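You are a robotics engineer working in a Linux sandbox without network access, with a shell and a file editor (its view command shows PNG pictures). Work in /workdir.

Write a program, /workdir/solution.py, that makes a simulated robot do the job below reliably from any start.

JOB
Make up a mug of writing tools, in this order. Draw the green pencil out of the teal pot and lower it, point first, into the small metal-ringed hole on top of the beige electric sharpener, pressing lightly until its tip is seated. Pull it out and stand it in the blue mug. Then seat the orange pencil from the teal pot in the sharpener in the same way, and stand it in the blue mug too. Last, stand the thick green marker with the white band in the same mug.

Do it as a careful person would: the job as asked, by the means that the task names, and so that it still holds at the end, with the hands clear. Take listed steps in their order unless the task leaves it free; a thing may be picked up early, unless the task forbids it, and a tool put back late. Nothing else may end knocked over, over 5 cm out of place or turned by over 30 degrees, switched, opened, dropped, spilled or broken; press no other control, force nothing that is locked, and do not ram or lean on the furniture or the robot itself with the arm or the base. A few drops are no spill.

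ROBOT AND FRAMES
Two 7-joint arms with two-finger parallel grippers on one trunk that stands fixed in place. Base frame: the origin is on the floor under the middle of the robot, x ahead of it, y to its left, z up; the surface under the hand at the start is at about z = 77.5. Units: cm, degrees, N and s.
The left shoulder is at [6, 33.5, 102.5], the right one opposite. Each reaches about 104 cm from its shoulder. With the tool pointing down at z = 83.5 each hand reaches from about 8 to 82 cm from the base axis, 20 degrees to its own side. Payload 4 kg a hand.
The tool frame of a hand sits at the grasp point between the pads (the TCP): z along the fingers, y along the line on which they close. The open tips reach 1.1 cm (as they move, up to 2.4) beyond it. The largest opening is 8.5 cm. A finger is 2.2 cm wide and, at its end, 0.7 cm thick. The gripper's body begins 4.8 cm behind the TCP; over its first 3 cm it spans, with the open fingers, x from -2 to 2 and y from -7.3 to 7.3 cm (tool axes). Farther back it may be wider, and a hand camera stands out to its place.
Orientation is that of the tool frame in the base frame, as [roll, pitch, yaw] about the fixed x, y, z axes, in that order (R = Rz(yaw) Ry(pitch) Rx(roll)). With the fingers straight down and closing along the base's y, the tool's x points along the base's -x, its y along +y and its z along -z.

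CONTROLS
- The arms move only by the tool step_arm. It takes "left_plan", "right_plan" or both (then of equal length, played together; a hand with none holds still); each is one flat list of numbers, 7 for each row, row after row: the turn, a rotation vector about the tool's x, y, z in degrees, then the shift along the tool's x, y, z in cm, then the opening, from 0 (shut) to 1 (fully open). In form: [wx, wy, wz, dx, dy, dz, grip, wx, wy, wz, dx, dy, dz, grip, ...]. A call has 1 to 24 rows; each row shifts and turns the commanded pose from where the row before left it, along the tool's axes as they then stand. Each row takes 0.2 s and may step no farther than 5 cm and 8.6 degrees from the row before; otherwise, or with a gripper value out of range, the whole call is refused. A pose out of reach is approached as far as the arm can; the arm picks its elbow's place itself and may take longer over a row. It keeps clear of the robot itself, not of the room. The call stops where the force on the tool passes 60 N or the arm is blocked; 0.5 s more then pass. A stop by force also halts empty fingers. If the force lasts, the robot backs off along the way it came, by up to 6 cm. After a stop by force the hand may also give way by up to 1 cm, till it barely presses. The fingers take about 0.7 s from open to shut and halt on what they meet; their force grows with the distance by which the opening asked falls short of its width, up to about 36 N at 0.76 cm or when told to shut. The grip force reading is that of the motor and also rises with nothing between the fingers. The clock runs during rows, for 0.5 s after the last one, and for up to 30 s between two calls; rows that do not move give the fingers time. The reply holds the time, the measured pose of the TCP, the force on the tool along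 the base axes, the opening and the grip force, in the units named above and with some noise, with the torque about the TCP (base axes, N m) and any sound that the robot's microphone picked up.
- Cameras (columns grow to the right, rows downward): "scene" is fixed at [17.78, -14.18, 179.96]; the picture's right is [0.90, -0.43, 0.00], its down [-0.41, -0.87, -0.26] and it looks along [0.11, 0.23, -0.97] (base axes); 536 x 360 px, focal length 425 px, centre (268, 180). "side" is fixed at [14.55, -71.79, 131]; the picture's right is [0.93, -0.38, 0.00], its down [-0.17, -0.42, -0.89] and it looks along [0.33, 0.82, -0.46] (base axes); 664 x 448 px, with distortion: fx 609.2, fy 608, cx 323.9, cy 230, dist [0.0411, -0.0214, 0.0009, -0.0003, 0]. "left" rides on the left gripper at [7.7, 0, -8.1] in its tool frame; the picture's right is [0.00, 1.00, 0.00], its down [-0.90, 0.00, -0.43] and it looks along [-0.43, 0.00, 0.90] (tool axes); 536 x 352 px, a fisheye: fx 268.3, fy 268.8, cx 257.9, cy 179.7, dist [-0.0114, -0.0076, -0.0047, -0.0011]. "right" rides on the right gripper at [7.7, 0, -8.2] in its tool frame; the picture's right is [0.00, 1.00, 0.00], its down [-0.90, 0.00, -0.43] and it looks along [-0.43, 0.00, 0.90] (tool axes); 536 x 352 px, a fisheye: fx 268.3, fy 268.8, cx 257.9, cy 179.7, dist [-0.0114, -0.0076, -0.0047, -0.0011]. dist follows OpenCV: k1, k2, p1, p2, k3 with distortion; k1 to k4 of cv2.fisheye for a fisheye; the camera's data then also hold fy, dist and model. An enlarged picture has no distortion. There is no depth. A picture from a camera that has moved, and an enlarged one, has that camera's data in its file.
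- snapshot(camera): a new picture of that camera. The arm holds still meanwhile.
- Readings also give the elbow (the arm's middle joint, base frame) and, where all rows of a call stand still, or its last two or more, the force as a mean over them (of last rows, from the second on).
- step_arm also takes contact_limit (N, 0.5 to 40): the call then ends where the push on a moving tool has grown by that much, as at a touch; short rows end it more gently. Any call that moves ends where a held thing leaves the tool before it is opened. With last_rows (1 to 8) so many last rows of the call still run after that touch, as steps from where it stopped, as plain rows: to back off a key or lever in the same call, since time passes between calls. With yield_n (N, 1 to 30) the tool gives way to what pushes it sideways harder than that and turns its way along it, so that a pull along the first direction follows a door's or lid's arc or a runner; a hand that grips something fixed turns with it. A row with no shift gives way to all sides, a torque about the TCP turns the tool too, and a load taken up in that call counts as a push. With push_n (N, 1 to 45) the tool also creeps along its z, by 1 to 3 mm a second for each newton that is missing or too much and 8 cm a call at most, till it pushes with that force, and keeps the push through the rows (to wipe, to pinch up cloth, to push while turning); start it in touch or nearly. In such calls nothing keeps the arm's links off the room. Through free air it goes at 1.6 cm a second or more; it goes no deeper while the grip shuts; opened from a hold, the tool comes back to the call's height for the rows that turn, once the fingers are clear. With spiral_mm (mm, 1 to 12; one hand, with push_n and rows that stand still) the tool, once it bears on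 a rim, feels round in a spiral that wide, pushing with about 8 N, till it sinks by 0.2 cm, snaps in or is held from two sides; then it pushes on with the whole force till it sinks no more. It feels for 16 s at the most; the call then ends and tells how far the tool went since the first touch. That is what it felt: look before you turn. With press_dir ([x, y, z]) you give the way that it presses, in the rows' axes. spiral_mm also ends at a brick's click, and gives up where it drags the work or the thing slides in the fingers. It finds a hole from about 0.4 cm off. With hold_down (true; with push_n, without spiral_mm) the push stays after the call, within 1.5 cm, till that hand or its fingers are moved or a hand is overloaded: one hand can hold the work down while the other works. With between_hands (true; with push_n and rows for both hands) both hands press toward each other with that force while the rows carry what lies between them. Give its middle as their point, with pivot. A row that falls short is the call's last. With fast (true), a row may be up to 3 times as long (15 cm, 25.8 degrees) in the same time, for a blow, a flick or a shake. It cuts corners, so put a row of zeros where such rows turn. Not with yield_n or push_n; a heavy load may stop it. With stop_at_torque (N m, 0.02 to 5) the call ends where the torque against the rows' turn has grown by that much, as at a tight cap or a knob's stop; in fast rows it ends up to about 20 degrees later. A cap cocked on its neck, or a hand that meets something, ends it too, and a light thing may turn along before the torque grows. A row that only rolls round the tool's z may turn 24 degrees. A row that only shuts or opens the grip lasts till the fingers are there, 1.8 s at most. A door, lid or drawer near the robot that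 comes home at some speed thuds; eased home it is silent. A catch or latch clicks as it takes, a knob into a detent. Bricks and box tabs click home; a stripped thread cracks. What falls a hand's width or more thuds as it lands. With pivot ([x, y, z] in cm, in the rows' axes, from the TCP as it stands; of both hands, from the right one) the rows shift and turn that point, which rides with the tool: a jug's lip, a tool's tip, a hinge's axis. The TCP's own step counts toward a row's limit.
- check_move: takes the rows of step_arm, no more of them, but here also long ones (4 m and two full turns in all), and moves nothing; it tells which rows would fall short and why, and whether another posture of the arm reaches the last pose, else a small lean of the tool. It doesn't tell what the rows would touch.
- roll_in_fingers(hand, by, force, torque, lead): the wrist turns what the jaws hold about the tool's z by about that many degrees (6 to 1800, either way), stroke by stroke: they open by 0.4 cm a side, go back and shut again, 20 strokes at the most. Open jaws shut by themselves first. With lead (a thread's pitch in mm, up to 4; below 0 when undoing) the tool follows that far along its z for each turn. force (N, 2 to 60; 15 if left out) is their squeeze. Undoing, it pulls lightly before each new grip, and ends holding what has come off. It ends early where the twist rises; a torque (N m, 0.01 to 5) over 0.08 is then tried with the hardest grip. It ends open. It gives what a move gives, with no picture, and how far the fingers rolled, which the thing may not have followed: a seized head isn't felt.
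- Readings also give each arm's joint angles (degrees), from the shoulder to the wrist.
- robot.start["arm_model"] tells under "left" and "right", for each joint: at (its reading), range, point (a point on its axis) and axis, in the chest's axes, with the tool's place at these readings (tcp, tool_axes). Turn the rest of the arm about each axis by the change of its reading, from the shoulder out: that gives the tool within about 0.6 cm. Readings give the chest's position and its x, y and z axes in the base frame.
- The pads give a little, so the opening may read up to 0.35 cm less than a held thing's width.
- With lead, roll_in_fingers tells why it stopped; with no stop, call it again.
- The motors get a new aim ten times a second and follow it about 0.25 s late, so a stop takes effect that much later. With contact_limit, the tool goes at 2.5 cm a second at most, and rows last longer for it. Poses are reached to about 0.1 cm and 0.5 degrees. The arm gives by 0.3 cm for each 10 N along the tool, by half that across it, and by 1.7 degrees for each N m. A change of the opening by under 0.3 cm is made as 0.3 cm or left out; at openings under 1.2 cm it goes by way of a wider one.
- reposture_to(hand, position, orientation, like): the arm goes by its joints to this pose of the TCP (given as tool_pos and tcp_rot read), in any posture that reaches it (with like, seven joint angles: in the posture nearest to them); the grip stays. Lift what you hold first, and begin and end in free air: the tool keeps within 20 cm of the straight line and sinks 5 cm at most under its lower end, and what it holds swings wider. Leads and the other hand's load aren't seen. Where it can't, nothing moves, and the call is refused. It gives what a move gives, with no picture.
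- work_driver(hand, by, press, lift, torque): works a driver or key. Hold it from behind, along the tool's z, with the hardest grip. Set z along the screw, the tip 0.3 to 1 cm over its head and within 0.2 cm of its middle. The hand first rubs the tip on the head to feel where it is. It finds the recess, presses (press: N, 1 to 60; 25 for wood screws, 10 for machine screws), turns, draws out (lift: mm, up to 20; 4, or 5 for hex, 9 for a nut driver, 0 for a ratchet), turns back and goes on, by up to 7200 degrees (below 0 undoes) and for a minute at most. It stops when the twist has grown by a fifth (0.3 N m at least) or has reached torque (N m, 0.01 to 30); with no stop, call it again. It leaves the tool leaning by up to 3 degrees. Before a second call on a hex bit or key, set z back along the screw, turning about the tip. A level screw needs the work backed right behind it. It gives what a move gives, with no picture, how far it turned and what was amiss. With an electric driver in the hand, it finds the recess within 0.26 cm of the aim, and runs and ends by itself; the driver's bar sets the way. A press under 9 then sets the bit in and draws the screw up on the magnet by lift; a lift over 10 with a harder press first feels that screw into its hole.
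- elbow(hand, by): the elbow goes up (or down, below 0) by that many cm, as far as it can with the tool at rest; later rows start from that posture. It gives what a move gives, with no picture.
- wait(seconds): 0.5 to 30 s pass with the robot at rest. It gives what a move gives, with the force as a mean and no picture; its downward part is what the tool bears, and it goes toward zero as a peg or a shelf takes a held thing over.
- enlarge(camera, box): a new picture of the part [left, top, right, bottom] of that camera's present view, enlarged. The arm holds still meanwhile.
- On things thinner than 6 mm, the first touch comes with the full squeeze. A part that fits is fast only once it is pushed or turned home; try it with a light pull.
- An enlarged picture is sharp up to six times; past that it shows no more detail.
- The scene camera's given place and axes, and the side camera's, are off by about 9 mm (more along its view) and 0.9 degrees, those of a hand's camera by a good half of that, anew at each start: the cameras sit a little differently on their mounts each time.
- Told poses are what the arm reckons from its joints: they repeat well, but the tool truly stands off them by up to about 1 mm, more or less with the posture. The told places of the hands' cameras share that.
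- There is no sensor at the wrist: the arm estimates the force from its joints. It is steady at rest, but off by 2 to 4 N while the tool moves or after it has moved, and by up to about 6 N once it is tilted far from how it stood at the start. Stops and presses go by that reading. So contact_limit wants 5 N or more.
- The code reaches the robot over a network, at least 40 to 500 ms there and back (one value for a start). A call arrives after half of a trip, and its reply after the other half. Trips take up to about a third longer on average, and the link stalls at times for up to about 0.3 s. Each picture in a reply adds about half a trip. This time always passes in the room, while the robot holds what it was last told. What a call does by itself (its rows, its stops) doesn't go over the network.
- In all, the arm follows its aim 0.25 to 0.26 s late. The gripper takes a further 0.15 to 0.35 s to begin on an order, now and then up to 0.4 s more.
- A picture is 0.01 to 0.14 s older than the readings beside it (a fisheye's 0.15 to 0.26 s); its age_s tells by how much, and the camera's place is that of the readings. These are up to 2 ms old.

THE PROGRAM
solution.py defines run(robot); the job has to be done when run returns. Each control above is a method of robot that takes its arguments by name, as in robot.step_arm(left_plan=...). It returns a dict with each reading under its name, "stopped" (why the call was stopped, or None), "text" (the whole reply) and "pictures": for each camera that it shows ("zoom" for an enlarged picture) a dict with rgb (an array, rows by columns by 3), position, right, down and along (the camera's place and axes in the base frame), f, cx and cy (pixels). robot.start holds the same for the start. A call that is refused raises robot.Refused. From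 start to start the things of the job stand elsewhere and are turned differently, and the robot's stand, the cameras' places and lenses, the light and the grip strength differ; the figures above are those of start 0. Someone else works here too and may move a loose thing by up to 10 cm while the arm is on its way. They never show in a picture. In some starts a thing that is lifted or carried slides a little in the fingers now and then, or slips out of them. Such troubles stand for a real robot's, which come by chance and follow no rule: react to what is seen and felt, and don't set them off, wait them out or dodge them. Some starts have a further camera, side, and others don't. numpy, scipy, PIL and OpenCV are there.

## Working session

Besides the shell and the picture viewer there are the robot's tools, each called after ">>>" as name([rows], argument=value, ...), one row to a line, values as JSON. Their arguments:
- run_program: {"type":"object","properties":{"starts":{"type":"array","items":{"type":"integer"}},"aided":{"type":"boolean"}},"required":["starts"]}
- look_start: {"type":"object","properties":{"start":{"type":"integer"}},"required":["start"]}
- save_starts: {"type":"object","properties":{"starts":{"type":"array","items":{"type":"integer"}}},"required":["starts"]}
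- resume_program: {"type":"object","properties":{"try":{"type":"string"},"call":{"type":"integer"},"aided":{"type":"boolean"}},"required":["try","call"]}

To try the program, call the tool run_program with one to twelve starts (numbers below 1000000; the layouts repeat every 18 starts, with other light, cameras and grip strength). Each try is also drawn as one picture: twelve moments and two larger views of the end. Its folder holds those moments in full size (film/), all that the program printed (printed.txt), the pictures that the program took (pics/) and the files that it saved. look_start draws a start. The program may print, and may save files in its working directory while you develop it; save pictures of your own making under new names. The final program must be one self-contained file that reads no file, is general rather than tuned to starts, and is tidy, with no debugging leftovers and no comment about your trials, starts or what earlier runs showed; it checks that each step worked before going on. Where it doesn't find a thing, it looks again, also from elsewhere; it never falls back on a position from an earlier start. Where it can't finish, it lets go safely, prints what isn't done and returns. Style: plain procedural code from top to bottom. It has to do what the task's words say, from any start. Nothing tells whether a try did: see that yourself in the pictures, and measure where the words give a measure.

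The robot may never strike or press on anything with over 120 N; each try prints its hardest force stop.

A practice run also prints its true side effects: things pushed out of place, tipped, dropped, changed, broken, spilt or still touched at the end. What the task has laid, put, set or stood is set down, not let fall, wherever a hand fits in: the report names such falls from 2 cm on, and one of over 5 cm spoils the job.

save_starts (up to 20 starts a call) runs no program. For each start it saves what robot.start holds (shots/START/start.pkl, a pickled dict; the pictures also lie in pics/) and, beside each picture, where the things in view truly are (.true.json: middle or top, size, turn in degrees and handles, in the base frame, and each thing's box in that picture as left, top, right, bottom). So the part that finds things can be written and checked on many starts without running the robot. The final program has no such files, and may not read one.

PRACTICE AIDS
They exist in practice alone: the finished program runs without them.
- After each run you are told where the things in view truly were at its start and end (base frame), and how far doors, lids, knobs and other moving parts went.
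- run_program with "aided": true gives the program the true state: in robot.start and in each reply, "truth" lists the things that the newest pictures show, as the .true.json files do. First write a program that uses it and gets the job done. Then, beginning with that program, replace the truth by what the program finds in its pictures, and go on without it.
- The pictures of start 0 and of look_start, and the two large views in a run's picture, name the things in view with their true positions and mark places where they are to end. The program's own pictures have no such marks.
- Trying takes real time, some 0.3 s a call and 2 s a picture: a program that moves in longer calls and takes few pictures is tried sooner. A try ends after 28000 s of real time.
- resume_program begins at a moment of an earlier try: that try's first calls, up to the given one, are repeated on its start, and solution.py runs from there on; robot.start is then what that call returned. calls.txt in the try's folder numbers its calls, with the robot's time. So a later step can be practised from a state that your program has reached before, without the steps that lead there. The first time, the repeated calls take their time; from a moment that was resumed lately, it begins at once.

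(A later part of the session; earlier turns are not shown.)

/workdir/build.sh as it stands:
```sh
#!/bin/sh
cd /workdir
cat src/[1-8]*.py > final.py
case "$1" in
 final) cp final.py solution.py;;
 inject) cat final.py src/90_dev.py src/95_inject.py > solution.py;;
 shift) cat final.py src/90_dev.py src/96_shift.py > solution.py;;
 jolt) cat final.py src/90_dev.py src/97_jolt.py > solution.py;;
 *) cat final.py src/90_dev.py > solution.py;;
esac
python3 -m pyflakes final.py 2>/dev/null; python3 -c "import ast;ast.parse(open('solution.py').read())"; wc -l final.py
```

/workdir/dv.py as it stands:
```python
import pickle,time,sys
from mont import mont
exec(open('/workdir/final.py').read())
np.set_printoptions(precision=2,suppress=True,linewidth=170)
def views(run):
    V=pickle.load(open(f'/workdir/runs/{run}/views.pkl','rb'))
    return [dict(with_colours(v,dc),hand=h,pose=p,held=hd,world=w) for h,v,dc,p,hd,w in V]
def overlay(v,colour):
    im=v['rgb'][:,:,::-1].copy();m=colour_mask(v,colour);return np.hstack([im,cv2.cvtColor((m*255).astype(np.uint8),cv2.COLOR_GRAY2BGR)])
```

```bash
cd /workdir && cat src/40_vision* src/50_looking*
```

```text
# ---------------------------------------------------------------- reading pictures

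def project(view, points):
    offset = np.asarray(points, float) - view["position"]
    depth = np.maximum(offset @ view["along"], 1e-3)
    x, y = offset @ view["right"] / depth, offset @ view["down"] / depth
    radius = np.hypot(x, y) + 1e-9
    scale = 1.0
    if view.get("model") == "fisheye":
        t = np.arctan(radius)
        scale = t * np.polyval([*view["dist"][::-1], 1.0], t * t) / radius
    return np.stack([view["cx"] + view["f"] * x * scale,
                     view["cy"] + view.get("fy", view["f"]) * y * scale], -1)


def sight_line(view, pixel):
    return unit(view["along"] + view["right"] * (pixel[0] - view["cx"]) / view["f"]
                + view["down"] * (pixel[1] - view["cy"]) / view["f"])


def sample(view, image, points):
    """The image's values where the points appear; NaN outside the picture."""
    pixels = project(view, points)
    values = map_coordinates(image, pixels.reshape(-1, 2).T[::-1], order=1, cval=np.nan)
    return values.reshape(pixels.shape[:-1])


def mean_seen(values, least=0.3):
    """Mean over the last axis of the values that are in the picture; 0 where too few are."""
    seen = np.isfinite(values).sum(-1)
    return np.nansum(values, -1) / np.maximum(seen, 1) * (seen >= least * values.shape[-1])


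def with_colours(picture, desk_colour):
    logs = np.log(cv2.GaussianBlur(picture["rgb"].astype(np.float32), (0, 0), 1.0) + 6)
    return dict(picture, redness=logs[..., 0] - logs[..., 1] - np.float32(desk_colour[0]),
                blueness=logs[..., 2] - logs[..., 1] - np.float32(desk_colour[1]))


def colour_mask(view, colour):
    mask = np.ones_like(view["redness"])
    for image, (low, high) in zip((view["redness"], view["blueness"]), COLOURS[colour]):
        mask *= np.clip(0.5 + np.minimum(image - low, high - image) / 0.08, 0, 1)
    return mask


def level_grid(centre, half, step):
    ticks = np.arange(-half, half + step / 2, step)
    x, y = np.meshgrid(ticks, ticks)
    return centre + np.stack([x, y, np.zeros_like(x)], -1)


def best_on_grid(score, centre, half, steps):
    """The level point near centre with the highest score, searched coarse to fine."""
    for step in steps:
        grid = level_grid(centre, half, step).reshape(-1, 3)
        scores = score(grid)
        centre, half = grid[np.argmax(scores)], 1.5 * step
    return centre, float(scores.max())


def find_cup(cup, view, around, reach):
    """The centre of the pot's or the mug's rim and how well it fits, or None."""
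    paint = colour_mask(view, cup["colour"])
    edge = np.clip((view["blueness"] - 0.11) / 0.2, 0, 1) * (view["redness"] < 0.05)
    radius, rim = cup["radius"], cup["rim"]
    turns = np.arange(0.0, 360.0, 10.0)
    front, back = np.cos(np.radians(turns)) > 0.4, np.cos(np.radians(turns)) < 0.1

    def score(centres):
        to_camera = view["position"] - centres
        spokes = heading(np.degrees(np.arctan2(to_camera[:, 1], to_camera[:, 0]))[:, None] + turns)

        def circle(image, r, below=0.0, part=slice(None)):
            return sample(view, image, centres[:, None] + r * spokes[:, part] - below * UP)

        wall = sum(mean_seen(circle(paint, radius, below, front)) for below in (0.5, 3.0)) / 2
        outside = mean_seen(circle(paint, radius + 0.6, 0.0, back))
        if cup is POT:
            return mean_seen(circle(paint, radius - 0.25)) + wall / 2 - outside - mean_seen(
                circle(paint, radius + 1.5, 0.0, back))
        lip = np.maximum(circle(edge, radius - 0.05), circle(edge, radius + 0.1))
        inside = np.maximum(circle(edge, radius - 0.35), circle(edge, radius - 0.9))
        return mean_seen(lip - inside, 0.4) + wall / 3 - outside / 2

    centre, best = best_on_grid(score, at_height(around, rim), reach, (0.25, 0.07))
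    return (centre, best) if best > 0.45 else None


def find_ring(view, around, reach):
    """The centre of the sharpener's grey ring, or None."""
    grey = np.clip(view["blueness"], -0.1, 0.25)
    spokes = heading(np.arange(0.0, 360.0, 7.5))

    def score(centres):
        def circle(r):
            return sample(view, grey, centres[:, None] + r * spokes)

        edge = RING_WIDTH / 2
        ring = (circle(RING_RADIUS - edge / 2) + circle(RING_RADIUS + edge / 2)) / 2
        beside = np.maximum(circle(RING_RADIUS - 2 * edge), circle(RING_RADIUS + 2 * edge))
        return mean_seen(np.clip(ring - beside, -0.08, 0.08), 0.6) / 0.08

    centre, best = best_on_grid(score, at_height(around, RING_HEIGHT), reach, (0.2, 0.05))
    if best < 0.35:
        return None
    radii = np.arange(0.5, 1.85, 0.02)
    for _ in range(3):
        profile = sample(view, grey, centre + radii[None, :, None] * spokes[:, None])
        inside = np.abs(radii - RING_RADIUS) < RING_WIDTH / 4
        level = np.median(profile[:, inside], axis=1, keepdims=True)
        housing = np.median(profile[:, radii > 1.65], axis=1, keepdims=True)
        usable = (level - housing)[:, 0] > 0.04
        if usable.sum() < len(spokes) / 2:
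            return None
        on_ring = np.clip((profile - housing) / (level - housing + 1e-6), 0, 1)[usable]
        outer = RING_RADIUS + 0.02 * on_ring[:, radii > RING_RADIUS].sum(1)
        inner = RING_RADIUS - 0.02 * on_ring[:, radii < RING_RADIUS].sum(1)
        along = spokes[usable, :2]
        stretch = np.column_stack([along[:, 0] ** 2 - along[:, 1] ** 2, along[:, 0] * along[:, 1]])
        fit = least_squares(lambda p: along @ p[:2] + p[2] + stretch @ p[3:] - (outer + inner) / 2,
                            [0, 0, RING_RADIUS, 0, 0], loss="cauchy", f_scale=0.02)
        centre = centre + [*fit.x[:2], 0.0]
    return centre, best


def disc(radius):
    return cv2.getStructuringElement(cv2.MORPH_ELLIPSE, (2 * int(radius) + 1,) * 2)


def eraser_pixels(view, around):
    size = 0.7 * view["f"] / apart(view["position"], around)
    mask = cv2.morphologyEx((colour_mask(view, "pink") > 0.5).astype(np.uint8), cv2.MORPH_OPEN, disc(0.2 * size))
    _, _, stats, centres = cv2.connectedComponentsWithStats(mask)
    return [centre for (_, _, width, height, area), centre in zip(stats[1:], centres[1:])
            if 0.3 * size ** 2 < area and max(width, height) < 2.3 * size]


def find_erasers(views, around, slack):
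    """Erasers near a point that several views agree on: (place, {view number: pixel}) each."""
    pixels = [eraser_pixels(view, around) for view in views]
    found = []
    for i, j in itertools.combinations(range(len(views)), 2):
        for a, b in itertools.product(pixels[i], pixels[j]):
            point, misses = closest_to_lines([views[i]["position"], views[j]["position"]],
                                             [sight_line(views[i], a), sight_line(views[j], b)])
            if misses.max() > slack or apart(point[:2], around[:2]) > 11 or abs(point[2] - around[2]) > 7:
                continue
            seen = {}
            for k, view in enumerate(views):
                limit = 2 * slack * view["f"] / apart(view["position"], point)
                near = min(pixels[k], key=lambda p: apart(p, project(view, point)), default=None)
                if near is not None and apart(near, project(view, point)) < limit:
                    seen[k] = tuple(near)
            if len(seen) >= max(2, len(views) - 2):
                point, misses = closest_to_lines([views[k]["position"] for k in seen],
                                                 [sight_line(views[k], p) for k, p in seen.items()])
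                found.append((misses.mean() / slack - len(seen), point, seen))
    erasers, used = [], set()
    for _, point, seen in sorted(found, key=lambda f: f[0]):
        if not used & set(seen.items()):
            erasers.append((point, seen))
            used |= set(seen.items())
    return erasers


def remounted(view, error):
    """The view of a hand camera that sits off its told place by a shift and a turn in tool axes."""
    turn = Rotation.from_rotvec(view["tool"] @ error[3:], degrees=True)
    return dict(view, position=view["position"] + view["tool"] @ error[:3],
                **{axis: turn.apply(view[axis]) for axis in ("right", "down", "along")})


def fit_mount(views, erasers):
    """The mount error that makes the views agree on the erasers, and the misfit that is left."""
    def misses(error):
        moved = [remounted(view, error) for view in views]
        return np.concatenate([
            closest_to_lines([moved[k]["position"] for k in seen],
                             [sight_line(moved[k], p) for k, p in seen.items()])[1]
            for _, seen in erasers])

    fit = least_squares(lambda e: np.r_[misses(e) / 0.06, e / 0.4], np.zeros(6), loss="soft_l1")
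    return fit.x, float(np.median(misses(fit.x)))


def trace_rod(thing, view, rod, stretch, slack):
    """Finds a rod's paint beside where it is expected.

    stretch is the part to look at, measured from the tip; slack is how far aside each end of
    that part may lie. Gives points on the seen centre line: (first paint, last paint).
    """
    tip, up = rod
    across = unit(np.cross(up, tip - view["position"]))
    step, radius = 0.04, thing["radius"]
    along = np.arange(stretch[0], stretch[1], 0.1)
    half = int((max(slack) + 2.5 * radius) / step)
    aside = step * np.arange(-half, half + 1)
    strip = np.nan_to_num(sample(view, colour_mask(view, thing["colour"]),
                                 tip + along[:, None, None] * up + aside[None, :, None] * across))

    offsets = step * np.arange(-int(2 * radius / step), int(2 * radius / step) + 1)
    core, flank = np.abs(offsets) < 0.8 * radius, np.abs(offsets) > 1.35 * radius
    ridge = cv2.filter2D(strip, -1, (core / core.sum() - flank / flank.sum())[None])
    share = (along - along[0]) / (along[-1] - along[0])
    pairs = np.array(list(itertools.product(*(np.arange(-s, s + 0.01, 0.12) for s in slack))))
    lines = pairs[:, :1] * (1 - share) + pairs[:, 1:] * share
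    rows = np.arange(len(along))
    line = lines[np.argmax(ridge[rows, np.rint(lines / step).astype(int) + half].sum(1))]

    for _ in range(2):
        band = strip * (np.abs(aside - line[:, None]) < 1.7 * radius)
        width = band.sum(1) * step
        painted = (width > radius) & (ridge[rows, np.rint(line / step).astype(int).clip(-half, half) + half] > 0.3)
        if painted.sum() < 25:
            return None
        middle = band[painted] @ aside / band[painted].sum(1)
        fit = least_squares(lambda p: np.polyval(p, along[painted]) - middle,
                            np.polyfit(along, line, 1), loss="cauchy", f_scale=0.03)
        line = np.polyval(fit.x, along)
    solid = np.flatnonzero(np.convolve(painted, np.ones(7), "valid") == 7)
    if len(solid) == 0:
        return None
    return [tip + along[i] * up + line[i] * across for i in (solid[0], solid[-1] + 6)]


def line_from_traces(traces, guess):
    """The line that several (view, trace) pairs show: its point nearest to the guessed tip, and its direction."""
    normals = np.array([unit(np.cross(a - view["position"], b - view["position"])) for view, (a, b) in traces])
    up = np.linalg.svd(normals)[2][-1]
    up = up * np.sign(up @ guess[1])
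    levels = [normal @ view["position"] for normal, (view, _) in zip(normals, traces)]
    return np.linalg.lstsq(np.vstack([normals, up]), [*levels, up @ guess[0]], rcond=None)[0], up


def along_line(line, view, point):
    """How far along the line the camera's sight line through the point passes it."""
    sight = unit(point - view["position"])
    return float((closest_to_lines([line[0], point], [line[1], sight])[0] - line[0]) @ line[1])


def refined(thing, views, guess, stretch):
    """The rod as its paint shows it in several views, if that agrees with the guess; else the guess."""
    traces = [(view, trace_rod(thing, view, guess, stretch, (0.6, 0.4))) for view in views]
    traces = [(view, trace) for view, trace in traces if trace]
    if len(traces) < 2:
        return guess
    rod = line_from_traces(traces, guess)
    agrees = apart(ends(thing, rod)[1], ends(thing, guess)[1]) < 0.5 and angle_between(rod[1], guess[1]) < 6
    return rod if agrees else guess


def find_standing(thing, cup, views, erasers):
    """The rod of the pencil of this colour that stands in the cup under one of the erasers, or None."""
    masks = [colour_mask(view, thing["colour"]) for view in views]
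    ups = level_grid(UP, 1.0, 0.04).reshape(-1, 3)
    ups /= np.linalg.norm(ups, axis=1, keepdims=True)
    best, guess, shaft = 0.6, None, thing["length"] - 0.3
    for eraser in erasers:
        feet = eraser - shaft * ups - at_height(world[cup["name"]], cup["floor"])
        inside = (np.linalg.norm(feet[:, :2], axis=1) < cup["radius"] + 1.0) & (np.abs(feet[:, 2]) < 1.5)
        points = eraser - ups[:, None] * np.arange(2.5, 7.5, 0.5)[:, None]
        scores = [mean_seen(sample(view, mask, points)) for view, mask in zip(views, masks)]
        scores = inside * np.average(np.sort(scores, axis=0), axis=0, weights=[0.2] + [1.0] * (len(views) - 1))
        if scores.max() > best:
            best, up = scores.max(), unit(ups[scores > scores.max() - 0.02].mean(0))
            guess = (eraser - shaft * up, up)
    return guess and refined(thing, views, guess, (9.5, 16.0))


def marker_stands_in(cup, views):
    """Whether the views agree on something thick and green that sticks out of the cup."""
    points = np.vstack([level_grid(at_height(world[cup["name"]], cup["floor"] + z), 6.0, 0.25).reshape(-1, 3)
                        for z in (9.8, 10.6, 11.4)])
    spokes = 0.8 * MARKER["radius"] * heading(np.arange(0.0, 360.0, 30.0))[:, :2]
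    scores = [mean_seen(sample(view, colour_mask(view, MARKER["colour"]),
                               points[:, None] + spokes @ np.array([view["right"], view["down"]])))
              for view in views]
    return np.mean(scores, axis=0).max() > 0.72


def is_painted(thing, along):
    return np.any([(along > a) & (along < b) for a, b in thing["paint"]], axis=0)


def find_lying(thing, view, around, reach):
    """The middle of a rod that lies on the desk and the direction away from its tip, or None."""
    step, radius, length = 0.2, thing["radius"], thing["length"]
    grid = level_grid(at_height(around, DESK + radius), reach + length / 2, step)
    paint, pink = (np.nan_to_num(sample(view, cv2.blur(colour_mask(view, colour), (2, 2)), grid))
                   for colour in (thing["colour"], "pink"))
    if paint.sum() * step ** 2 < 3:
        return None
    kernel = level_grid(np.zeros(3), step * int(length / 2 / step + 6), step)
    best, found = 0.55, None
    for azimuth in np.arange(0.0, 360.0, 3.0):
        along = kernel @ heading(azimuth) + length / 2
        aside = np.abs(kernel @ heading(azimuth + 90))
        on_rod, core = (along > 0) & (along < length), aside < 0.75 * radius
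        painted = core & is_painted(thing, along)
        bare = core & ~painted & (along > -1) & (along < length + 1)
        flank = on_rod & (aside > 1.3 * radius) & (aside < 1.3 * radius + 0.6)
        score = cv2.filter2D(paint, -1, painted / painted.sum() - flank / flank.sum() - 0.5 * bare / bare.sum())
        if thing is not MARKER:
            eraser = core & on_rod & (along > length - 0.7)
            score += 0.2 * cv2.filter2D(pink, -1, eraser / eraser.sum())
        place = np.unravel_index(np.argmax(score), score.shape)
        if score[place] > best:
            best, found = score[place], (grid[place], heading(azimuth))
    return found


def find_loose(thing, views, around):
    """The rod of a thing near a point, however it lies or leans, or None.

    Lines are tried through pairs of points at which several views show thin streaks of its colour.
    """
    step, radius, length = 0.3, thing["radius"], thing["length"]
    streaks = [cv2.morphologyEx(colour_mask(view, thing["colour"]), cv2.MORPH_TOPHAT,
                                disc(2.5 * radius * view["f"] / apart(view["position"], around))) for view in views]
    grid = np.vstack([level_grid(at_height(around, DESK + z), 18.0, step).reshape(-1, 3)
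                      for z in np.arange(radius, 22.0, step)])
    votes = sum(sample(view, streak, grid) > 0.5 for view, streak in zip(views, streaks))
    cloud, odds = grid[votes > 1], 12.0 ** votes[votes > 1]
    if len(cloud) < 20:
        return None
    pinks = [colour_mask(view, "pink") for view in views]
    marks, along = np.arange(-1.5, length + 1.5, step), np.arange(-length - 1.5, length + 1.5, step)
    painted, eraser = is_painted(thing, marks), (marks > length - 0.8) & (marks < length) & (thing is not MARKER)
    best, guess = 0.72, None
    for a, b in np.random.default_rng(0).choice(cloud, (1500, 2), p=odds / odds.sum()):
        if not 2.5 < apart(a, b) < length:
            continue
        up, ridges, pink = unit(b - a), [], 0.0
        points = a + along[:, None] * up
        for view, streak, mask in zip(views, streaks, pinks):
            across = 1.8 * radius * unit(np.cross(up, a - view["position"]))
            left, middle, right = np.nan_to_num([sample(view, streak, points + side * across) for side in (-1, 0, 1)])
            ridges.append(middle - np.maximum(left, right))
            pink = pink + np.nan_to_num(sample(view, mask, points))
        seen = np.sort(ridges, axis=0)[-3:].mean(0) * (points[:, 2] > DESK - 0.3)
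        scores = np.correlate(seen, (painted - 0.5 * ~painted) / painted.sum()) + 0.02 * np.correlate(pink, eraser)
        if scores.max() > best:
            best, guess = scores.max(), (points[np.argmax(scores)] - marks[0] * up, up)
    return guess and refined(thing, views, guess, (0.0, length))


# ---------------------------------------------------------------- looking round

def look(hand, points, margin):
    """An enlarged picture of the points and their surroundings, from where the hand is."""
    command("wait", seconds=0.5)
    (place, axes), camera = tool_pose(hand), arms[hand]["camera"]
    points = (np.atleast_2d(points) - place) @ axes
    pixels = project(camera, points)
    spare = margin * camera["f"] / np.linalg.norm(points - camera["position"], axis=1, keepdims=True)
    size = np.array(camera["rgb"].shape[1::-1])
    low = np.clip((pixels - spare).min(0), 0, size - 40)
    high = np.clip((pixels + spare).max(0), low + 40, size)
    picture = command("enlarge", camera=hand, box=[int(edge) for edge in (*low, *high)])["pictures"]["zoom"]
    return remounted(with_colours(dict(picture, tool=axes), arms[hand]["desk_colour"]), arms[hand]["mount_error"])


def aiming_pose(hand, target, azimuth, tilt, distance, beside=0.0):
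    axes, camera = pointing(azimuth, tilt), arms[hand]["camera"]
    return target + beside * axes[:, 1] - axes @ (camera["position"] + distance * camera["along"]), axes


def look_at(target, turn, tilt, distance, margin):
    """A picture of the target, with the hand turned by about so much from the arm's direction.

    A held thing hides the middle of the picture, so with one the camera aims beside the target.
    """
    choices = sorted(itertools.product(range(0, 50, 10), (0, -15, 15, -30, -50)), key=lambda c: c[0] + abs(c[1]) / 2)
    azimuth, beside = arm_azimuth(target) + turn, 13.0 if held else 0.0
    poses = [aiming_pose(worker, target, azimuth + aside, tilt + flatter, distance, beside)
             for flatter, aside in choices]
    travel(worker, [[raised(worker, pose, held)] for pose in poses])
    if not held and arms[worker]["opening"] < FULL_OPENING:
        set_opening(FULL_OPENING)
    return look(worker, target, margin)


def lookouts_from(place):
    return sorted(LOOKOUTS, key=lambda spot: apart(spot[:2], place[:2]))


def search(find, first):
    """Looks over the desk, nearest lookout first, till a second and closer look confirms a find."""
    park(watcher)
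    lookouts = [at_height(first, DESK + 5.0)] + lookouts_from(first)
    for spot, (turn, tilt) in itertools.product(lookouts, ((40, -10), (90, 5))):
        try:
            found = find(look_at(spot, turn, tilt, 40.0, 19.0), spot, 17.0)
            found = found and find(look_at(found[0], turn + 20, tilt, 32.0, 11.0), found[0], 3.0)
        except Setback:
            check_grip()
            continue
        if found:
            return found
    return None


def search_for_cup(cup, first):
    found = search(lambda *where: find_cup(cup, *where), first)
    if not found:
        raise NotFound(f"the {cup['name']} is not to be seen")
    world[cup["name"]] = found[0]


def search_for_ring(first):
    found = search(find_ring, first)
    if not found:
        raise NotFound("the sharpener is not to be seen")
    world["ring"] = found[0]


def views_round(cup, stations, tolerance):
    """Pictures of a cup from several sides, all taken while it stood in one place."""
    for _ in range(4):
        views, centres = [], []
        for station in stations:
            views.append(look_at(world[cup["name"]] + 4.0 * UP, *station, 10.0))
            found = find_cup(cup, views[-1], world[cup["name"]], 3.0)
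            if not found or (centres and apart(found[0], centres[0]) > tolerance):
                search_for_cup(cup, world[cup["name"]])
                break
            centres.append(found[0])
        else:
            world[cup["name"]] = np.mean(centres, axis=0)
            return views
    raise Setback(f"the {cup['name']} does not keep still")


def calibrate_camera():
    """Finds how the working hand's camera sits on its mount, from the erasers in the pot."""
    for turn in (0, 12, 24):
        arms[worker]["mount_error"] = np.zeros(6)
        stations = [(20 + turn, -8, 28.0), (25 + turn, 25, 20.0), (60 + turn, 5, 32.0),
                    (100 + turn, 25, 22.0), (110, -8, 22.0)]
        views, error = views_round(POT, stations, 3.5), np.zeros(6)
        for slack in (1.0, 0.4, 0.2):
            erasers = find_erasers([remounted(view, error) for view in views], world["pot"] + 7.5 * UP, slack)
            if len(erasers) < 3:
                break
            error, misfit = fit_mount(views, erasers)
        else:
            if misfit < 0.06:
                arms[worker]["mount_error"] = error
                return
    raise Setback("the hand's camera could not be calibrated")


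def inspect(cup, turn=0):
    """Looks at a cup from three sides and notes the pencils in it; gives the views and their erasers."""
    widest = np.interp(apart(world[cup["name"]][:2], arms[worker]["shoulder"][:2]), [55.0, 82.0], [102.0, 55.0])
    turns = np.linspace(15.0, widest, 3) + turn
    views = views_round(cup, list(zip(turns, (22, 14, 22), (27.0,) * 3)), 1.2)
    centre, other = world[cup["name"]], world["pot" if cup is MUG else "mug"]
    erasers = [point for point, _ in find_erasers(views, centre + 7.5 * UP, 0.25)]
    pencils = []
    for top in (point - centre for point in erasers if apart(point[:2], centre[:2]) < apart(point[:2], other[:2])):
        on_rim = heading(azimuth_of(top)) * (cup["bore"] - PENCIL["radius"])
        pencils.append((top + unit(on_rim - top) * PENCIL["length"], top + 0.3 * UP))
    world["pencils"][cup["name"]] = pencils
    return views, erasers


def find_in_cup(thing, cup, views, erasers):
    """Whether the thing stands in the cup, and its rod if it is a pencil."""
    if thing is MARKER:
        return cup is MUG and marker_stands_in(cup, views), None
    rod = find_standing(thing, cup, views, erasers)
    return rod is not None, rod


def missing_from_mug():
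    sight = inspect(MUG)
    return [thing for thing in JOB if not find_in_cup(thing, MUG, *sight)[0]]


def measure_loose(thing, spot):
    """The rod of a thing near the spot as views from four sides show it, or None."""
    spot, views = at_height(spot, DESK + 6.0), []
    for turn, tilt in ((-10, 15), (25, -20), (70, 15), (120, 5)):
        with contextlib.suppress(Setback):
            views.append(look_at(spot, turn, tilt, 36.0, 17.0))
    return find_loose(thing, views, spot) if len(views) > 2 else None


def search_desk(thing, near):
    """The rod of a thing that is in neither cup, or None."""
    found = search(lambda *where: find_lying(thing, *where), near)
    if not found:
        return next(filter(None, (measure_loose(thing, spot) for spot in [near] + lookouts_from(near)[:3])), None)
    undisturbed = thing is MARKER and not world["tried"]
    return (None if undisturbed else measure_loose(thing, found[0])) or lying_at(thing, *found)


def locate(thing, cups, near):
    """Where the thing is: the cup that it stands in (None if in neither) and its rod."""
    for turn in (0, 18):
        for cup in cups:
            inside, rod = find_in_cup(thing, cup, *inspect(cup, turn))
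            if inside:
                return cup, rod
        rod = search_desk(thing, near)
        if rod:
            return None, rod
        cups = (MUG, POT)
    raise NotFound(f"the {thing['name']} is not to be seen")
```

```bash
cd /workdir && cat t43.py; cat src/90_dev.py src/97_jolt.py; ls runs | tail -20; cat runs/019_*/dev.txt | head -70
```

```text
exec(open('dv.py').read())
import pickle
class R: pass
r=R();r.start=pickle.load(open('shots/0/start.pkl','rb'));begin(r)
for pot in ((36,-10),(36,0),(41,-5)):
    world['pot']=np.array([*pot,87.5]);world['mug']=np.array([28,pot[1]+15,87.])
    P={}
    for name,az in (('g',-36),('o',36),('p',108),('r',180),('b',-108)):
        up=leaning(az,10.2);mid=at_height(world['pot'],86.7)+3.38*heading(az);P[name]=(mid-8.8*up,up)
    tip,up=P['g'];top=tip+17.6*up;others=[ends(PENCIL,P[k]) for k in 'oprb']
    print(pot,'arm az',round(arm_azimuth(top)))
    for turn in (0,5,10,15,20,25,30,60,65,70,75,80):
        row=[]
        for opening in (3.6,2.6):
            axes = pointing(arm_azimuth(top) + turn, STANDING_SLANT)
            outward = np.clip(up @ axes[:, 1] / 0.15, -1.0, 1.0)
            line = unit(STANDING_GRIP * up - OFF_THE_RIM * outward * axes[:, 1])
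            grasp = (tip + STANDING_GRIP * line, turn_onto(UP, line) @ axes)
            plan = [shifted(grasp, 3.0 * line - 5.0 * grasp[1][:, 2]), grasp, shifted(grasp, 12.0 * line)]
            balls = swept(hand_balls(opening), plan[:1] + path_through(plan, 1.5))
            gap = min(gap_to_pencils(balls, others), gap_to_furniture(balls))
            score = min(gap,1.2) + 0.2 * opening + 0.8 * abs(outward) - 0.003 * abs(turn - 55) - 0.3 * awkwardness(plan)
            row.append(f"gap {gap:.2f} score {score:.2f}")
        print('  ',turn,row,'awk %.1f out %.1f'%(awkwardness(plan),outward),'blue top in tool',grasp[1].T@(others[3][1]-grasp[0]))


import time, functools, pickle, traceback
np.set_printoptions(precision=2, suppress=True, linewidth=200)
_log = open("dev.txt", "w"); _views = []; _depth = [0]; _calls = [0]
def _p(*a): print("  " * _depth[0], *a, file=_log, flush=True)
def _short(x):
    if isinstance(x, dict): return x.get("name", "view")
    if isinstance(x, (list, tuple)): return "[" + " ".join(_short(y) for y in x[:4]) + "]" if len(x) < 6 else f"<{len(x)}>"
    if isinstance(x, np.ndarray): return str(x) if x.size < 7 else "M"
    if isinstance(x, float): return f"{x:.2f}"
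    return "fn" if callable(x) else str(x)
def _wrap(name, deep=True):
    f = globals()[name]
    @functools.wraps(f)
    def g(*a, **k):
        if deep: _p(name, *map(_short, a)); _depth[0] += 1
        try:
            r = f(*a, **k)
        except Exception as e:
            _p("!!", name, repr(e)); raise
        finally:
            if deep: _depth[0] -= 1
        if r is not None or not deep: _p("->", name, _short(r))
        if name == "measure_at_ring": _p("   grip", held["rod"][0], np.degrees(held["rod"][1]), "tip-ring", held_rod()[0] - world["ring"], "ring", world["ring"])
        if name == "inspect": _p("   pencils", world[a[0]["name"]], [np.round(t, 1) for _, t in world["pencils"][a[0]["name"]]])
        return r
    globals()[name] = g
for _n in ("search_for_cup search_for_ring calibrate_camera inspect locate draw_out take_lying measure_at_ring go_to_sharpener "
           "line_up press_home seat_in_sharpener stand_in bring_to_mug close_on fetch lay_down search_desk look_again").split(): _wrap(_n)
for _n in "find_cup find_ring find_lying fit_mount find_standing marker_stands_in missing_from_mug measure_loose lying_grips upward_force grip_is_unchanged seen_aside cup_shift".split(): _wrap(_n, False)
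_look, _follow, _reach, _run = look, follow, in_reach, run
def look(hand, points, margin):
    v = _look(hand, points, margin)
    _views.append((hand, {k: x for k, x in v.items() if k not in ("redness", "blueness")}, arms[hand]["desk_colour"], tool_pose(), dict(held), {k: x for k, x in world.items()}))
    _p("look", len(_views) - 1, hand); return v
def follow(hand, path, **k):
    s = _follow(hand, path, **k); r = link["readings"]; P, Q = tool_pose(hand)
    extra = [l for l in r["text"].split("\n") if "heard" in l]
    _p("mv", hand[0], len(path), P, f"az{azimuth_of(Q[:, 2]):.0f} t{angle_between(Q[:, 2], -UP):.0f}", np.round(r[hand + "_joint angles"]).astype(int), "w", r[hand + "_width"], "t", r["clock"], s or "", *extra)
    return s
_command = command
def command(name, **k):
    r = _command(name, **k)
    if name in ("elbow", "reposture_to"): _p("##", name, np.round(r[k["hand"] + "_joint angles"]).astype(int), r[k["hand"] + "_tool_pos"], "t", r["clock"], r["stopped"])
    return r
def in_reach(hand, path):
    ok = _reach(hand, path)
    if not ok: _p("unreachable", hand, path[-1][0])
    return ok
def run(robot):
    try: _run(robot)
    except Exception: _p(traceback.format_exc()); raise
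    finally: pickle.dump(_views, open("views.pkl", "wb"))

_obs = []
def observe(tag):
    v = look("left", world["pot"] + 5 * UP, 7.0)
    px = np.array(eraser_pixels(v, world["pot"] + 7.5 * UP)); scale = apart(v["position"], world["pot"] + 7.5 * UP) / v["f"]
    if tag != "before":
        moves = sorted(min(apart(p, q) for q in px) * scale for p in _obs[-1])
        print("   ", tag, np.round(moves, 3))
    _obs.append(px)
_close = close_on
def close_on(thing, rod, must_see):
    observe("approach"); P = tool_pose()
    _close(thing, rod, must_see)
    print("    az %.0f w %.2f" % (azimuth_of(P[1][:, 2]), link["readings"]["right_width"]))
    observe("closed  ")
def run(robot):
    begin(robot); survey()
    for thing in JOB:
        cup, rod = locate(thing, [POT], world["pot"])
        travel("left", [[aiming_pose("left", world["pot"] + 5 * UP, az, 40.0, 36.0)] for az in (-70, -60, -80)])
        print(thing["name"]); observe("before")
        (take_lying if thing is MARKER else draw_out)(thing, rod); observe("drawn   ")
        if thing is not MARKER: stand_in(MUG)
    pickle.dump(_views, open("views.pkl", "wb"))
015_start17
016_start0
016_start13
016_start3
016_start6
017_start7209
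017_start7210
017_start7211
017_start7212
017_start7213
017_start7214
017_start7215
017_start7216
017_start7217
018_start7211
018_start7214
018_start7215
019_start7211
019_start7214
019_start7215
 search_for_cup pot [ 47.74 -25.99 103.93]
   unreachable left [ 42.   66.  118.5]
   mv l 18 [ 41.93  66.04 118.43] az-40 t0 [-42  26   2  46  -1 107 174] w 8.51 t 4.8 
   ## elbow [-15  20 -34  87  11  76 160] [47.75, -25.98, 103.92] t 6.5 None
   mv r 42 [ 44.85 -29.49 111.74] az-131 t10 [  24   16   20   76    2   96 -135] w 8.51 t 16.7 
   look 0 right
   -> find_cup [[39.29 -9.33 87.5 ] 0.57]
   mv r 7 [ 39.49 -11.68 109.01] az-84 t11 [  42   15    4   81    8   89 -123] w 8.51 t 20.8 
   look 1 right
   -> find_cup [[40.66 -5.94 87.5 ] 0.75]
 calibrate_camera
   mv r 5 [ 39.68  -7.51 109.05] az-123 t8 [  45   21   10   73    0   94 -158] w 8.51 t 24.4 
   look 2 right
   -> find_cup [[40.64 -5.32 87.5 ] 1.09]
   mv r 5 [ 38.38 -10.5  100.47] az63 t25 [  32    2   11  119  -25   43 -122] w 8.51 t 28.0 
   look 3 right
   -> find_cup [[40.39 -5.64 87.5 ] 1.16]
   mv r 6 [ 41.75 -13.82 111.79] az96 t5 [  32   11   10   81   -7   87 -104] w 8.51 t 31.8 
   look 4 right
   -> find_cup [[40.82 -5.64 87.5 ] 1.14]
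   mv r 6 [ 45.65 -10.27 101.33] az138 t25 [ 15  31  -1  77 -20  87 -54] w 8.51 t 35.7 
   look 5 right
   -> find_cup [[41.39 -5.89 87.5 ] 1.09]
   mv r 5 [ 40.71  -5.97 103.46] az-31 t8 [ 43  17  -1  89   8  72 -77] w 8.51 t 39.5 
   look 6 right
   -> find_cup [[41.14 -5.32 87.5 ] 1.09]
   -> fit_mount [[-0.7  -0.21 -0.05  0.19  0.58  0.08] 0.02]
   -> fit_mount [[-0.7  -0.21 -0.05  0.19  0.58  0.08] 0.02]
   -> fit_mount [[-0.7  -0.21 -0.05  0.19  0.58  0.08] 0.02]
 search_for_ring [68.   0.  77.5]
   mv r 11 [ 62.77 -13.26 108.43] az68 t10 [  21   37   16   48  -18   90 -122] w 8.51 t 45.5 
   look 7 right
   -> find_ring [[74.91 -3.12 87.6 ] 0.68]
   mv r 3 [ 70.21 -15.09 104.99] az69 t20 [  12   45   12   42  -26   85 -115] w 8.51 t 49.1 
   look 8 right
   -> find_ring [[74.95 -3.14 87.6 ] 0.75]
 search_for_cup mug [40.87 19.43 87.5 ]
   mv r 13 [ 41.89   9.88 110.61] az-174 t0 [  54   36   11   44   -6  100 -130] w 8.51 t 54.3 
   look 9 right
   -> find_cup [[34.67 19.66 87.  ] 0.79]
   mv r 4 [ 35.93  17.59 108.56] az-56 t10 [  66   47    9   28    2  110 -117] w 8.51 t 57.9 
   look 10 right
   -> find_cup [[34.64 19.7  87.  ] 1.05]
 locate green pencil [pot] [40.87 -5.57 87.5 ]
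   inspect pot 0
     mv r 11 [ 35.08 -13.44 105.23] az54 t22 [  53   -9   25  117   -7   51 -151] w 8.51 t 62.8 
     look 11 right
     -> find_cup [[40.78 -5.34 87.5 ] 1.16]
     mv r 6 [ 41.88 -13.3  106.23] az98 t14 [ 48  12  38  93 -23  77 -89] w 8.51 t 66.5 
     look 12 right
     -> find_cup [[41.1  -5.27 87.5 ] 1.14]
     ## elbow [ 48  12  38  93 -23  77 -89] [41.89, -13.33, 106.35] t 69.1 None
     mv r 6 [ 48.37 -11.81 105.1 ] az141 t22 [ 29  33  27  67 -29  99 -44] w 8.51 t 71.3 
     look 13 right
     -> find_cup [[41.28 -5.34 87.5 ] 1.10]
   -> inspect [[view view view] [[44.97 -2.22 95.11] [36.27 -5.05 95.1 ] [44.95 -7.86 95.11] [39.55 -9.58 95.1 ]]]
      pencils [41.05 -5.32 87.5 ] [array([3.9, 3.1, 7.9]), array([-4.8,  0.3,  7.9]), array([ 3.9, -2.5,  7.9]), array([-1.5, -4.3,  7.9]), array([-1.5,  4.9,  7.9])]
   -> find_standing [[42.53 -6.11 78.08] [ 0.13 -0.11  0.99]]
 -> locate [pot [[42.53 -6.11 78.08] [ 0.13 -0.11  0.99]]]
 mv l 18 [ 33.76  14.98 106.23] az-70 t40 [ -56   62 -132  125   53   64  162] w 8.51 t 78.6 
 look 14 left
 draw_out green pencil [[42.53 -6.11 78.08] [ 0.13 -0.11  0.99]]
   mv r 2 [ 48.37 -11.81 105.1 ] az141 t22 [ 30  33  27  67 -29  99 -44] w 3.66 t 81.9 
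   ## elbow [ 22  32  12  67 -23  96 -49] [48.37, -11.81, 105.12] t 83.5 None
   mv r 14 [ 43.34 -10.06  99.93] az61 t32 [  36    6   23  119  -43   39 -119] w 3.66 t 87.2 
   look 15 right
   -> seen_aside [0.04 view [[43.9  -7.2  87.92] [44.67 -7.8  93.54]]]
   mv r 16 [44.23 -7.45 92.69] az61 t33 [ 33  17  16 124 -63  30 -99] w 3.66 t 92.7 
   look 16 left
   close_on green pencil [[42.53 -6.11 78.08] [ 0.13 -0.11  0.99]] False
```

```bash
cd /workdir && sed -e "s/'awk %.1f out %.1f'%(awkwardness(plan),outward)/'awk %.1f out %.1f'%(awkwardness(plan),outward), 'wrist',[round(apart(wrist_place('right',p),arms['right']['shoulder']),1) for p in plan]/" -e "s/for turn in (0,5,10,15,20,25,30,60,65,70,75,80)/for turn in (5,10,15,20,25,30,35,40,50,60,65,70,75,80,90,100,120,140)/" -e "s/,'blue top in tool',grasp\[1\].T@(others\[3\]\[1\]-grasp\[0\])//" t43.py > t44.py && python3 t44.py
```

```text
(36, -10) arm az 31
   5 ['gap 1.23 score 2.40', 'gap 1.33 score 2.20'] awk 0.6 out -1.0 wrist [33.8, 30.6, 39.2]
   10 ['gap 1.26 score 2.49', 'gap 1.26 score 2.29'] awk 0.3 out -1.0 wrist [34.0, 30.7, 39.3]
   15 ['gap 1.22 score 2.58', 'gap 1.22 score 2.38'] awk 0.1 out -1.0 wrist [34.4, 31.1, 39.5]
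   20 ['gap 1.11 score 2.53', 'gap 1.08 score 2.29'] awk 0.0 out -1.0 wrist [34.9, 31.6, 39.9]
   25 ['gap 0.80 score 2.23', 'gap 0.84 score 2.07'] awk 0.0 out -1.0 wrist [35.5, 32.2, 40.4]
   30 ['gap 0.53 score 1.97', 'gap 0.65 score 1.89'] awk 0.0 out -1.0 wrist [36.3, 33.0, 41.0]
   35 ['gap 0.30 score 1.76', 'gap 0.50 score 1.76'] awk 0.0 out -1.0 wrist [37.3, 33.8, 41.7]
   40 ['gap 0.14 score 1.61', 'gap 0.43 score 1.70'] awk 0.0 out -1.0 wrist [38.3, 34.8, 42.4]
   50 ['gap 0.07 score 1.57', 'gap 0.48 score 1.79'] awk 0.0 out -1.0 wrist [40.6, 37.0, 44.2]
   60 ['gap 0.01 score 1.47', 'gap 0.49 score 1.75'] awk 0.0 out -0.9 wrist [43.2, 39.5, 46.3]
   65 ['gap 0.10 score 1.49', 'gap 0.59 score 1.78'] awk 0.0 out -0.9 wrist [44.6, 40.8, 47.4]
   70 ['gap 0.26 score 1.58', 'gap 0.74 score 1.86'] awk 0.0 out -0.8 wrist [46.0, 42.1, 48.6]
   75 ['gap 0.48 score 1.72', 'gap 0.94 score 1.98'] awk 0.0 out -0.7 wrist [47.5, 43.4, 49.8]
   80 ['gap 0.75 score 1.90', 'gap 1.17 score 2.12'] awk 0.0 out -0.6 wrist [48.9, 44.8, 50.9]
   90 ['gap 1.34 score 2.18', 'gap 1.68 score 1.98'] awk 0.0 out -0.5 wrist [51.7, 47.4, 53.3]
   100 ['gap 1.49 score 1.99', 'gap 1.93 score 1.79'] awk 0.0 out -0.3 wrist [54.4, 49.9, 55.6]
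   120 ['gap 1.45 score 1.84', 'gap 1.89 score 1.64'] awk 0.0 out 0.1 wrist [59.0, 54.3, 59.6]
   140 ['gap 1.06 score 1.96', 'gap 1.44 score 1.90'] awk 0.0 out 0.5 wrist [62.5, 57.5, 62.6]
(36, 0) arm az 42
   5 ['gap 1.22 score 2.30', 'gap 1.22 score 2.10'] awk 0.9 out -1.0 wrist [37.0, 34.7, 42.2]
   10 ['gap 1.06 score 2.24', 'gap 1.04 score 2.02'] awk 0.7 out -1.0 wrist [37.2, 34.9, 42.3]
   15 ['gap 0.76 score 2.04', 'gap 0.81 score 1.89'] awk 0.4 out -1.0 wrist [37.6, 35.3, 42.6]
   20 ['gap 0.49 score 1.88', 'gap 0.62 score 1.81'] awk 0.1 out -1.0 wrist [38.1, 35.8, 43.0]
   25 ['gap 0.27 score 1.70', 'gap 0.49 score 1.72'] awk 0.0 out -1.0 wrist [38.8, 36.4, 43.5]
   30 ['gap 0.12 score 1.56', 'gap 0.42 score 1.67'] awk 0.0 out -1.0 wrist [39.7, 37.2, 44.1]
   35 ['gap 0.05 score 1.51', 'gap 0.42 score 1.68'] awk 0.0 out -1.0 wrist [40.6, 38.1, 44.9]
   40 ['gap 0.08 score 1.55', 'gap 0.49 score 1.77'] awk 0.0 out -1.0 wrist [41.7, 39.1, 45.7]
   50 ['gap 0.02 score 1.47', 'gap 0.50 score 1.75'] awk 0.0 out -0.9 wrist [44.2, 41.4, 47.6]
   60 ['gap 0.29 score 1.63', 'gap 0.77 score 1.91'] awk 0.0 out -0.8 wrist [47.0, 44.0, 49.9]
   65 ['gap 0.52 score 1.78', 'gap 0.97 score 2.03'] awk 0.0 out -0.7 wrist [48.5, 45.3, 51.2]
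   70 ['gap 0.79 score 1.96', 'gap 1.20 score 2.17'] awk 0.0 out -0.6 wrist [50.0, 46.7, 52.4]
   75 ['gap 1.08 score 2.17', 'gap 1.46 score 2.09'] awk 0.0 out -0.5 wrist [51.6, 48.1, 53.7]
   80 ['gap 1.39 score 2.20', 'gap 1.72 score 2.00'] awk 0.0 out -0.4 wrist [53.1, 49.5, 54.9]
   90 ['gap 1.48 score 2.01', 'gap 1.93 score 1.81'] awk 0.0 out -0.2 wrist [56.0, 52.3, 57.5]
   100 ['gap 1.46 score 1.82', 'gap 1.88 score 1.62'] awk 0.0 out -0.0 wrist [58.9, 54.9, 59.9]
   120 ['gap 1.57 score 2.02', 'gap 1.94 score 1.82'] awk 0.0 out 0.4 wrist [63.8, 59.4, 64.2]
   140 ['gap 0.47 score 1.51', 'gap 0.92 score 1.77'] awk 0.0 out 0.7 wrist [67.4, 62.7, 67.3]
(41, -5) arm az 33
   5 ['gap 1.26 score 2.35', 'gap 1.30 score 2.15'] awk 0.7 out -1.0 wrist [38.6, 36.2, 43.8]
   10 ['gap 1.24 score 2.42', 'gap 1.24 score 2.22'] awk 0.5 out -1.0 wrist [38.8, 36.4, 43.9]
   15 ['gap 1.22 score 2.51', 'gap 1.22 score 2.31'] awk 0.3 out -1.0 wrist [39.2, 36.7, 44.2]
   20 ['gap 0.98 score 2.40', 'gap 0.97 score 2.19'] awk 0.0 out -1.0 wrist [39.7, 37.2, 44.6]
   25 ['gap 0.69 score 2.12', 'gap 0.75 score 1.98'] awk 0.0 out -1.0 wrist [40.4, 37.9, 45.1]
   30 ['gap 0.43 score 1.87', 'gap 0.58 score 1.82'] awk 0.0 out -1.0 wrist [41.2, 38.6, 45.7]
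   35 ['gap 0.22 score 1.68', 'gap 0.46 score 1.72'] awk 0.0 out -1.0 wrist [42.1, 39.5, 46.4]
   40 ['gap 0.09 score 1.57', 'gap 0.41 score 1.69'] awk 0.0 out -1.0 wrist [43.2, 40.5, 47.2]
   50 ['gap 0.07 score 1.58', 'gap 0.48 score 1.78'] awk 0.0 out -1.0 wrist [45.6, 42.7, 49.1]
   60 ['gap 0.04 score 1.48', 'gap 0.53 score 1.76'] awk 0.0 out -0.9 wrist [48.3, 45.2, 51.3]
   65 ['gap 0.16 score 1.52', 'gap 0.65 score 1.81'] awk 0.0 out -0.8 wrist [49.8, 46.5, 52.5]
   70 ['gap 0.35 score 1.64', 'gap 0.82 score 1.91'] awk 0.0 out -0.8 wrist [51.3, 47.9, 53.7]
   75 ['gap 0.59 score 1.80', 'gap 1.03 score 2.04'] awk 0.0 out -0.7 wrist [52.8, 49.3, 55.0]
   80 ['gap 0.86 score 1.99', 'gap 1.27 score 2.13'] awk 0.0 out -0.6 wrist [54.3, 50.7, 56.2]
   90 ['gap 1.47 score 2.15', 'gap 1.79 score 1.95'] awk 0.0 out -0.4 wrist [57.2, 53.4, 58.7]
   100 ['gap 1.47 score 1.96', 'gap 1.92 score 1.76'] awk 0.0 out -0.2 wrist [60.1, 56.0, 61.2]
   120 ['gap 1.12 score 1.80', 'gap 1.12 score 1.60'] awk 0.0 out 0.2 wrist [65.0, 60.6, 65.4]
   140 ['gap 0.20 score 1.13', 'gap 0.20 score 0.93'] awk 0.0 out 0.6 wrist [68.7, 64.0, 68.6]
```

```bash
cd /workdir && ./build.sh && python3 lint.py && cp -r src src_v5 && cat rep.py t41.py
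```

```text
1402 final.py
unused top []
swap_hands undefined set() unused set() shadows {'watcher', 'worker'}
import sys,glob,re,os
for d in sorted(glob.glob(f'/workdir/runs/{sys.argv[1]}*')):
    if not os.path.exists(d+'/dev.txt'):
        print('==',d.split('/')[-1],open(d+'/printed.txt').read().strip().replace('\n',' / ')[:900]);continue
    L=open(d+'/dev.txt').read().split('\n')
    print('==',d.split('/')[-1],'looks',sum(' look ' in l for l in L),'unreach',sum('unreachable' in l for l in L),'presses',sum('-> press_home' in l for l in L),'|',open(d+'/printed.txt').read().strip().split('\n')[-1][:70])
    for i,l in enumerate(L):
        s=l.strip()
        if ('!!' in l and '!!' not in L[i-1] and 'test drop' not in l) or 'INJECTED' in l or 'Traceback' in l or 'press_home False' in l or '## repos' in l or s.startswith('-> search_desk') or s.startswith('-> lay_down') or s.startswith('fetch') or s.startswith('-> take_lying'): print('  ',i+1,s[:170])
import re,glob,sys,numpy as np
np.set_printoptions(precision=1,suppress=True,linewidth=200)
for run in sorted(sum((glob.glob(f'runs/{p}*') for p in sys.argv[1:]),[])):
    try: L=open(run+'/dev.txt').read().split('\n')
    except: continue
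    cur=None;seq=[];gr=[]
    for i,l in enumerate(L):
        s=l.strip()
        if s.startswith('inspect '): cur=s.split()[1]
        elif s.startswith('pencils ') and cur=='pot':
            c=np.array(re.search(r'\[(.*?)\]',s).group(1).split(),float)
            tops=[np.array(t.split(','),float) for t in re.findall(r'array\(\[(.*?)\]\)',s)]
            seq.append((c,tops))
        elif s.startswith('close_on') and 'marker' not in s and len(gr)<2:
            m=re.search(r'az(\S+) t(\d+).* w (\S+)',L[i+1]);a=re.search(r'seen_aside \[(\S+)',L[i+3])
            gr.append(f"az{m.group(1)} w{m.group(3)} a{a.group(1) if a else ''}")
    if len(seq)<2: continue
    c0,t0=seq[0];out=[]
    for c,t in (seq[1],seq[-1]):
        mv=[min(np.linalg.norm(c+p-c0-q) for q in t0) for p in t]
        out.append(f"{(c-c0)[:2]} {np.array(sorted(mv)[::-1][:3])}")
    print(run[5:].ljust(15),' | '.join(out),' | ',gr)
```

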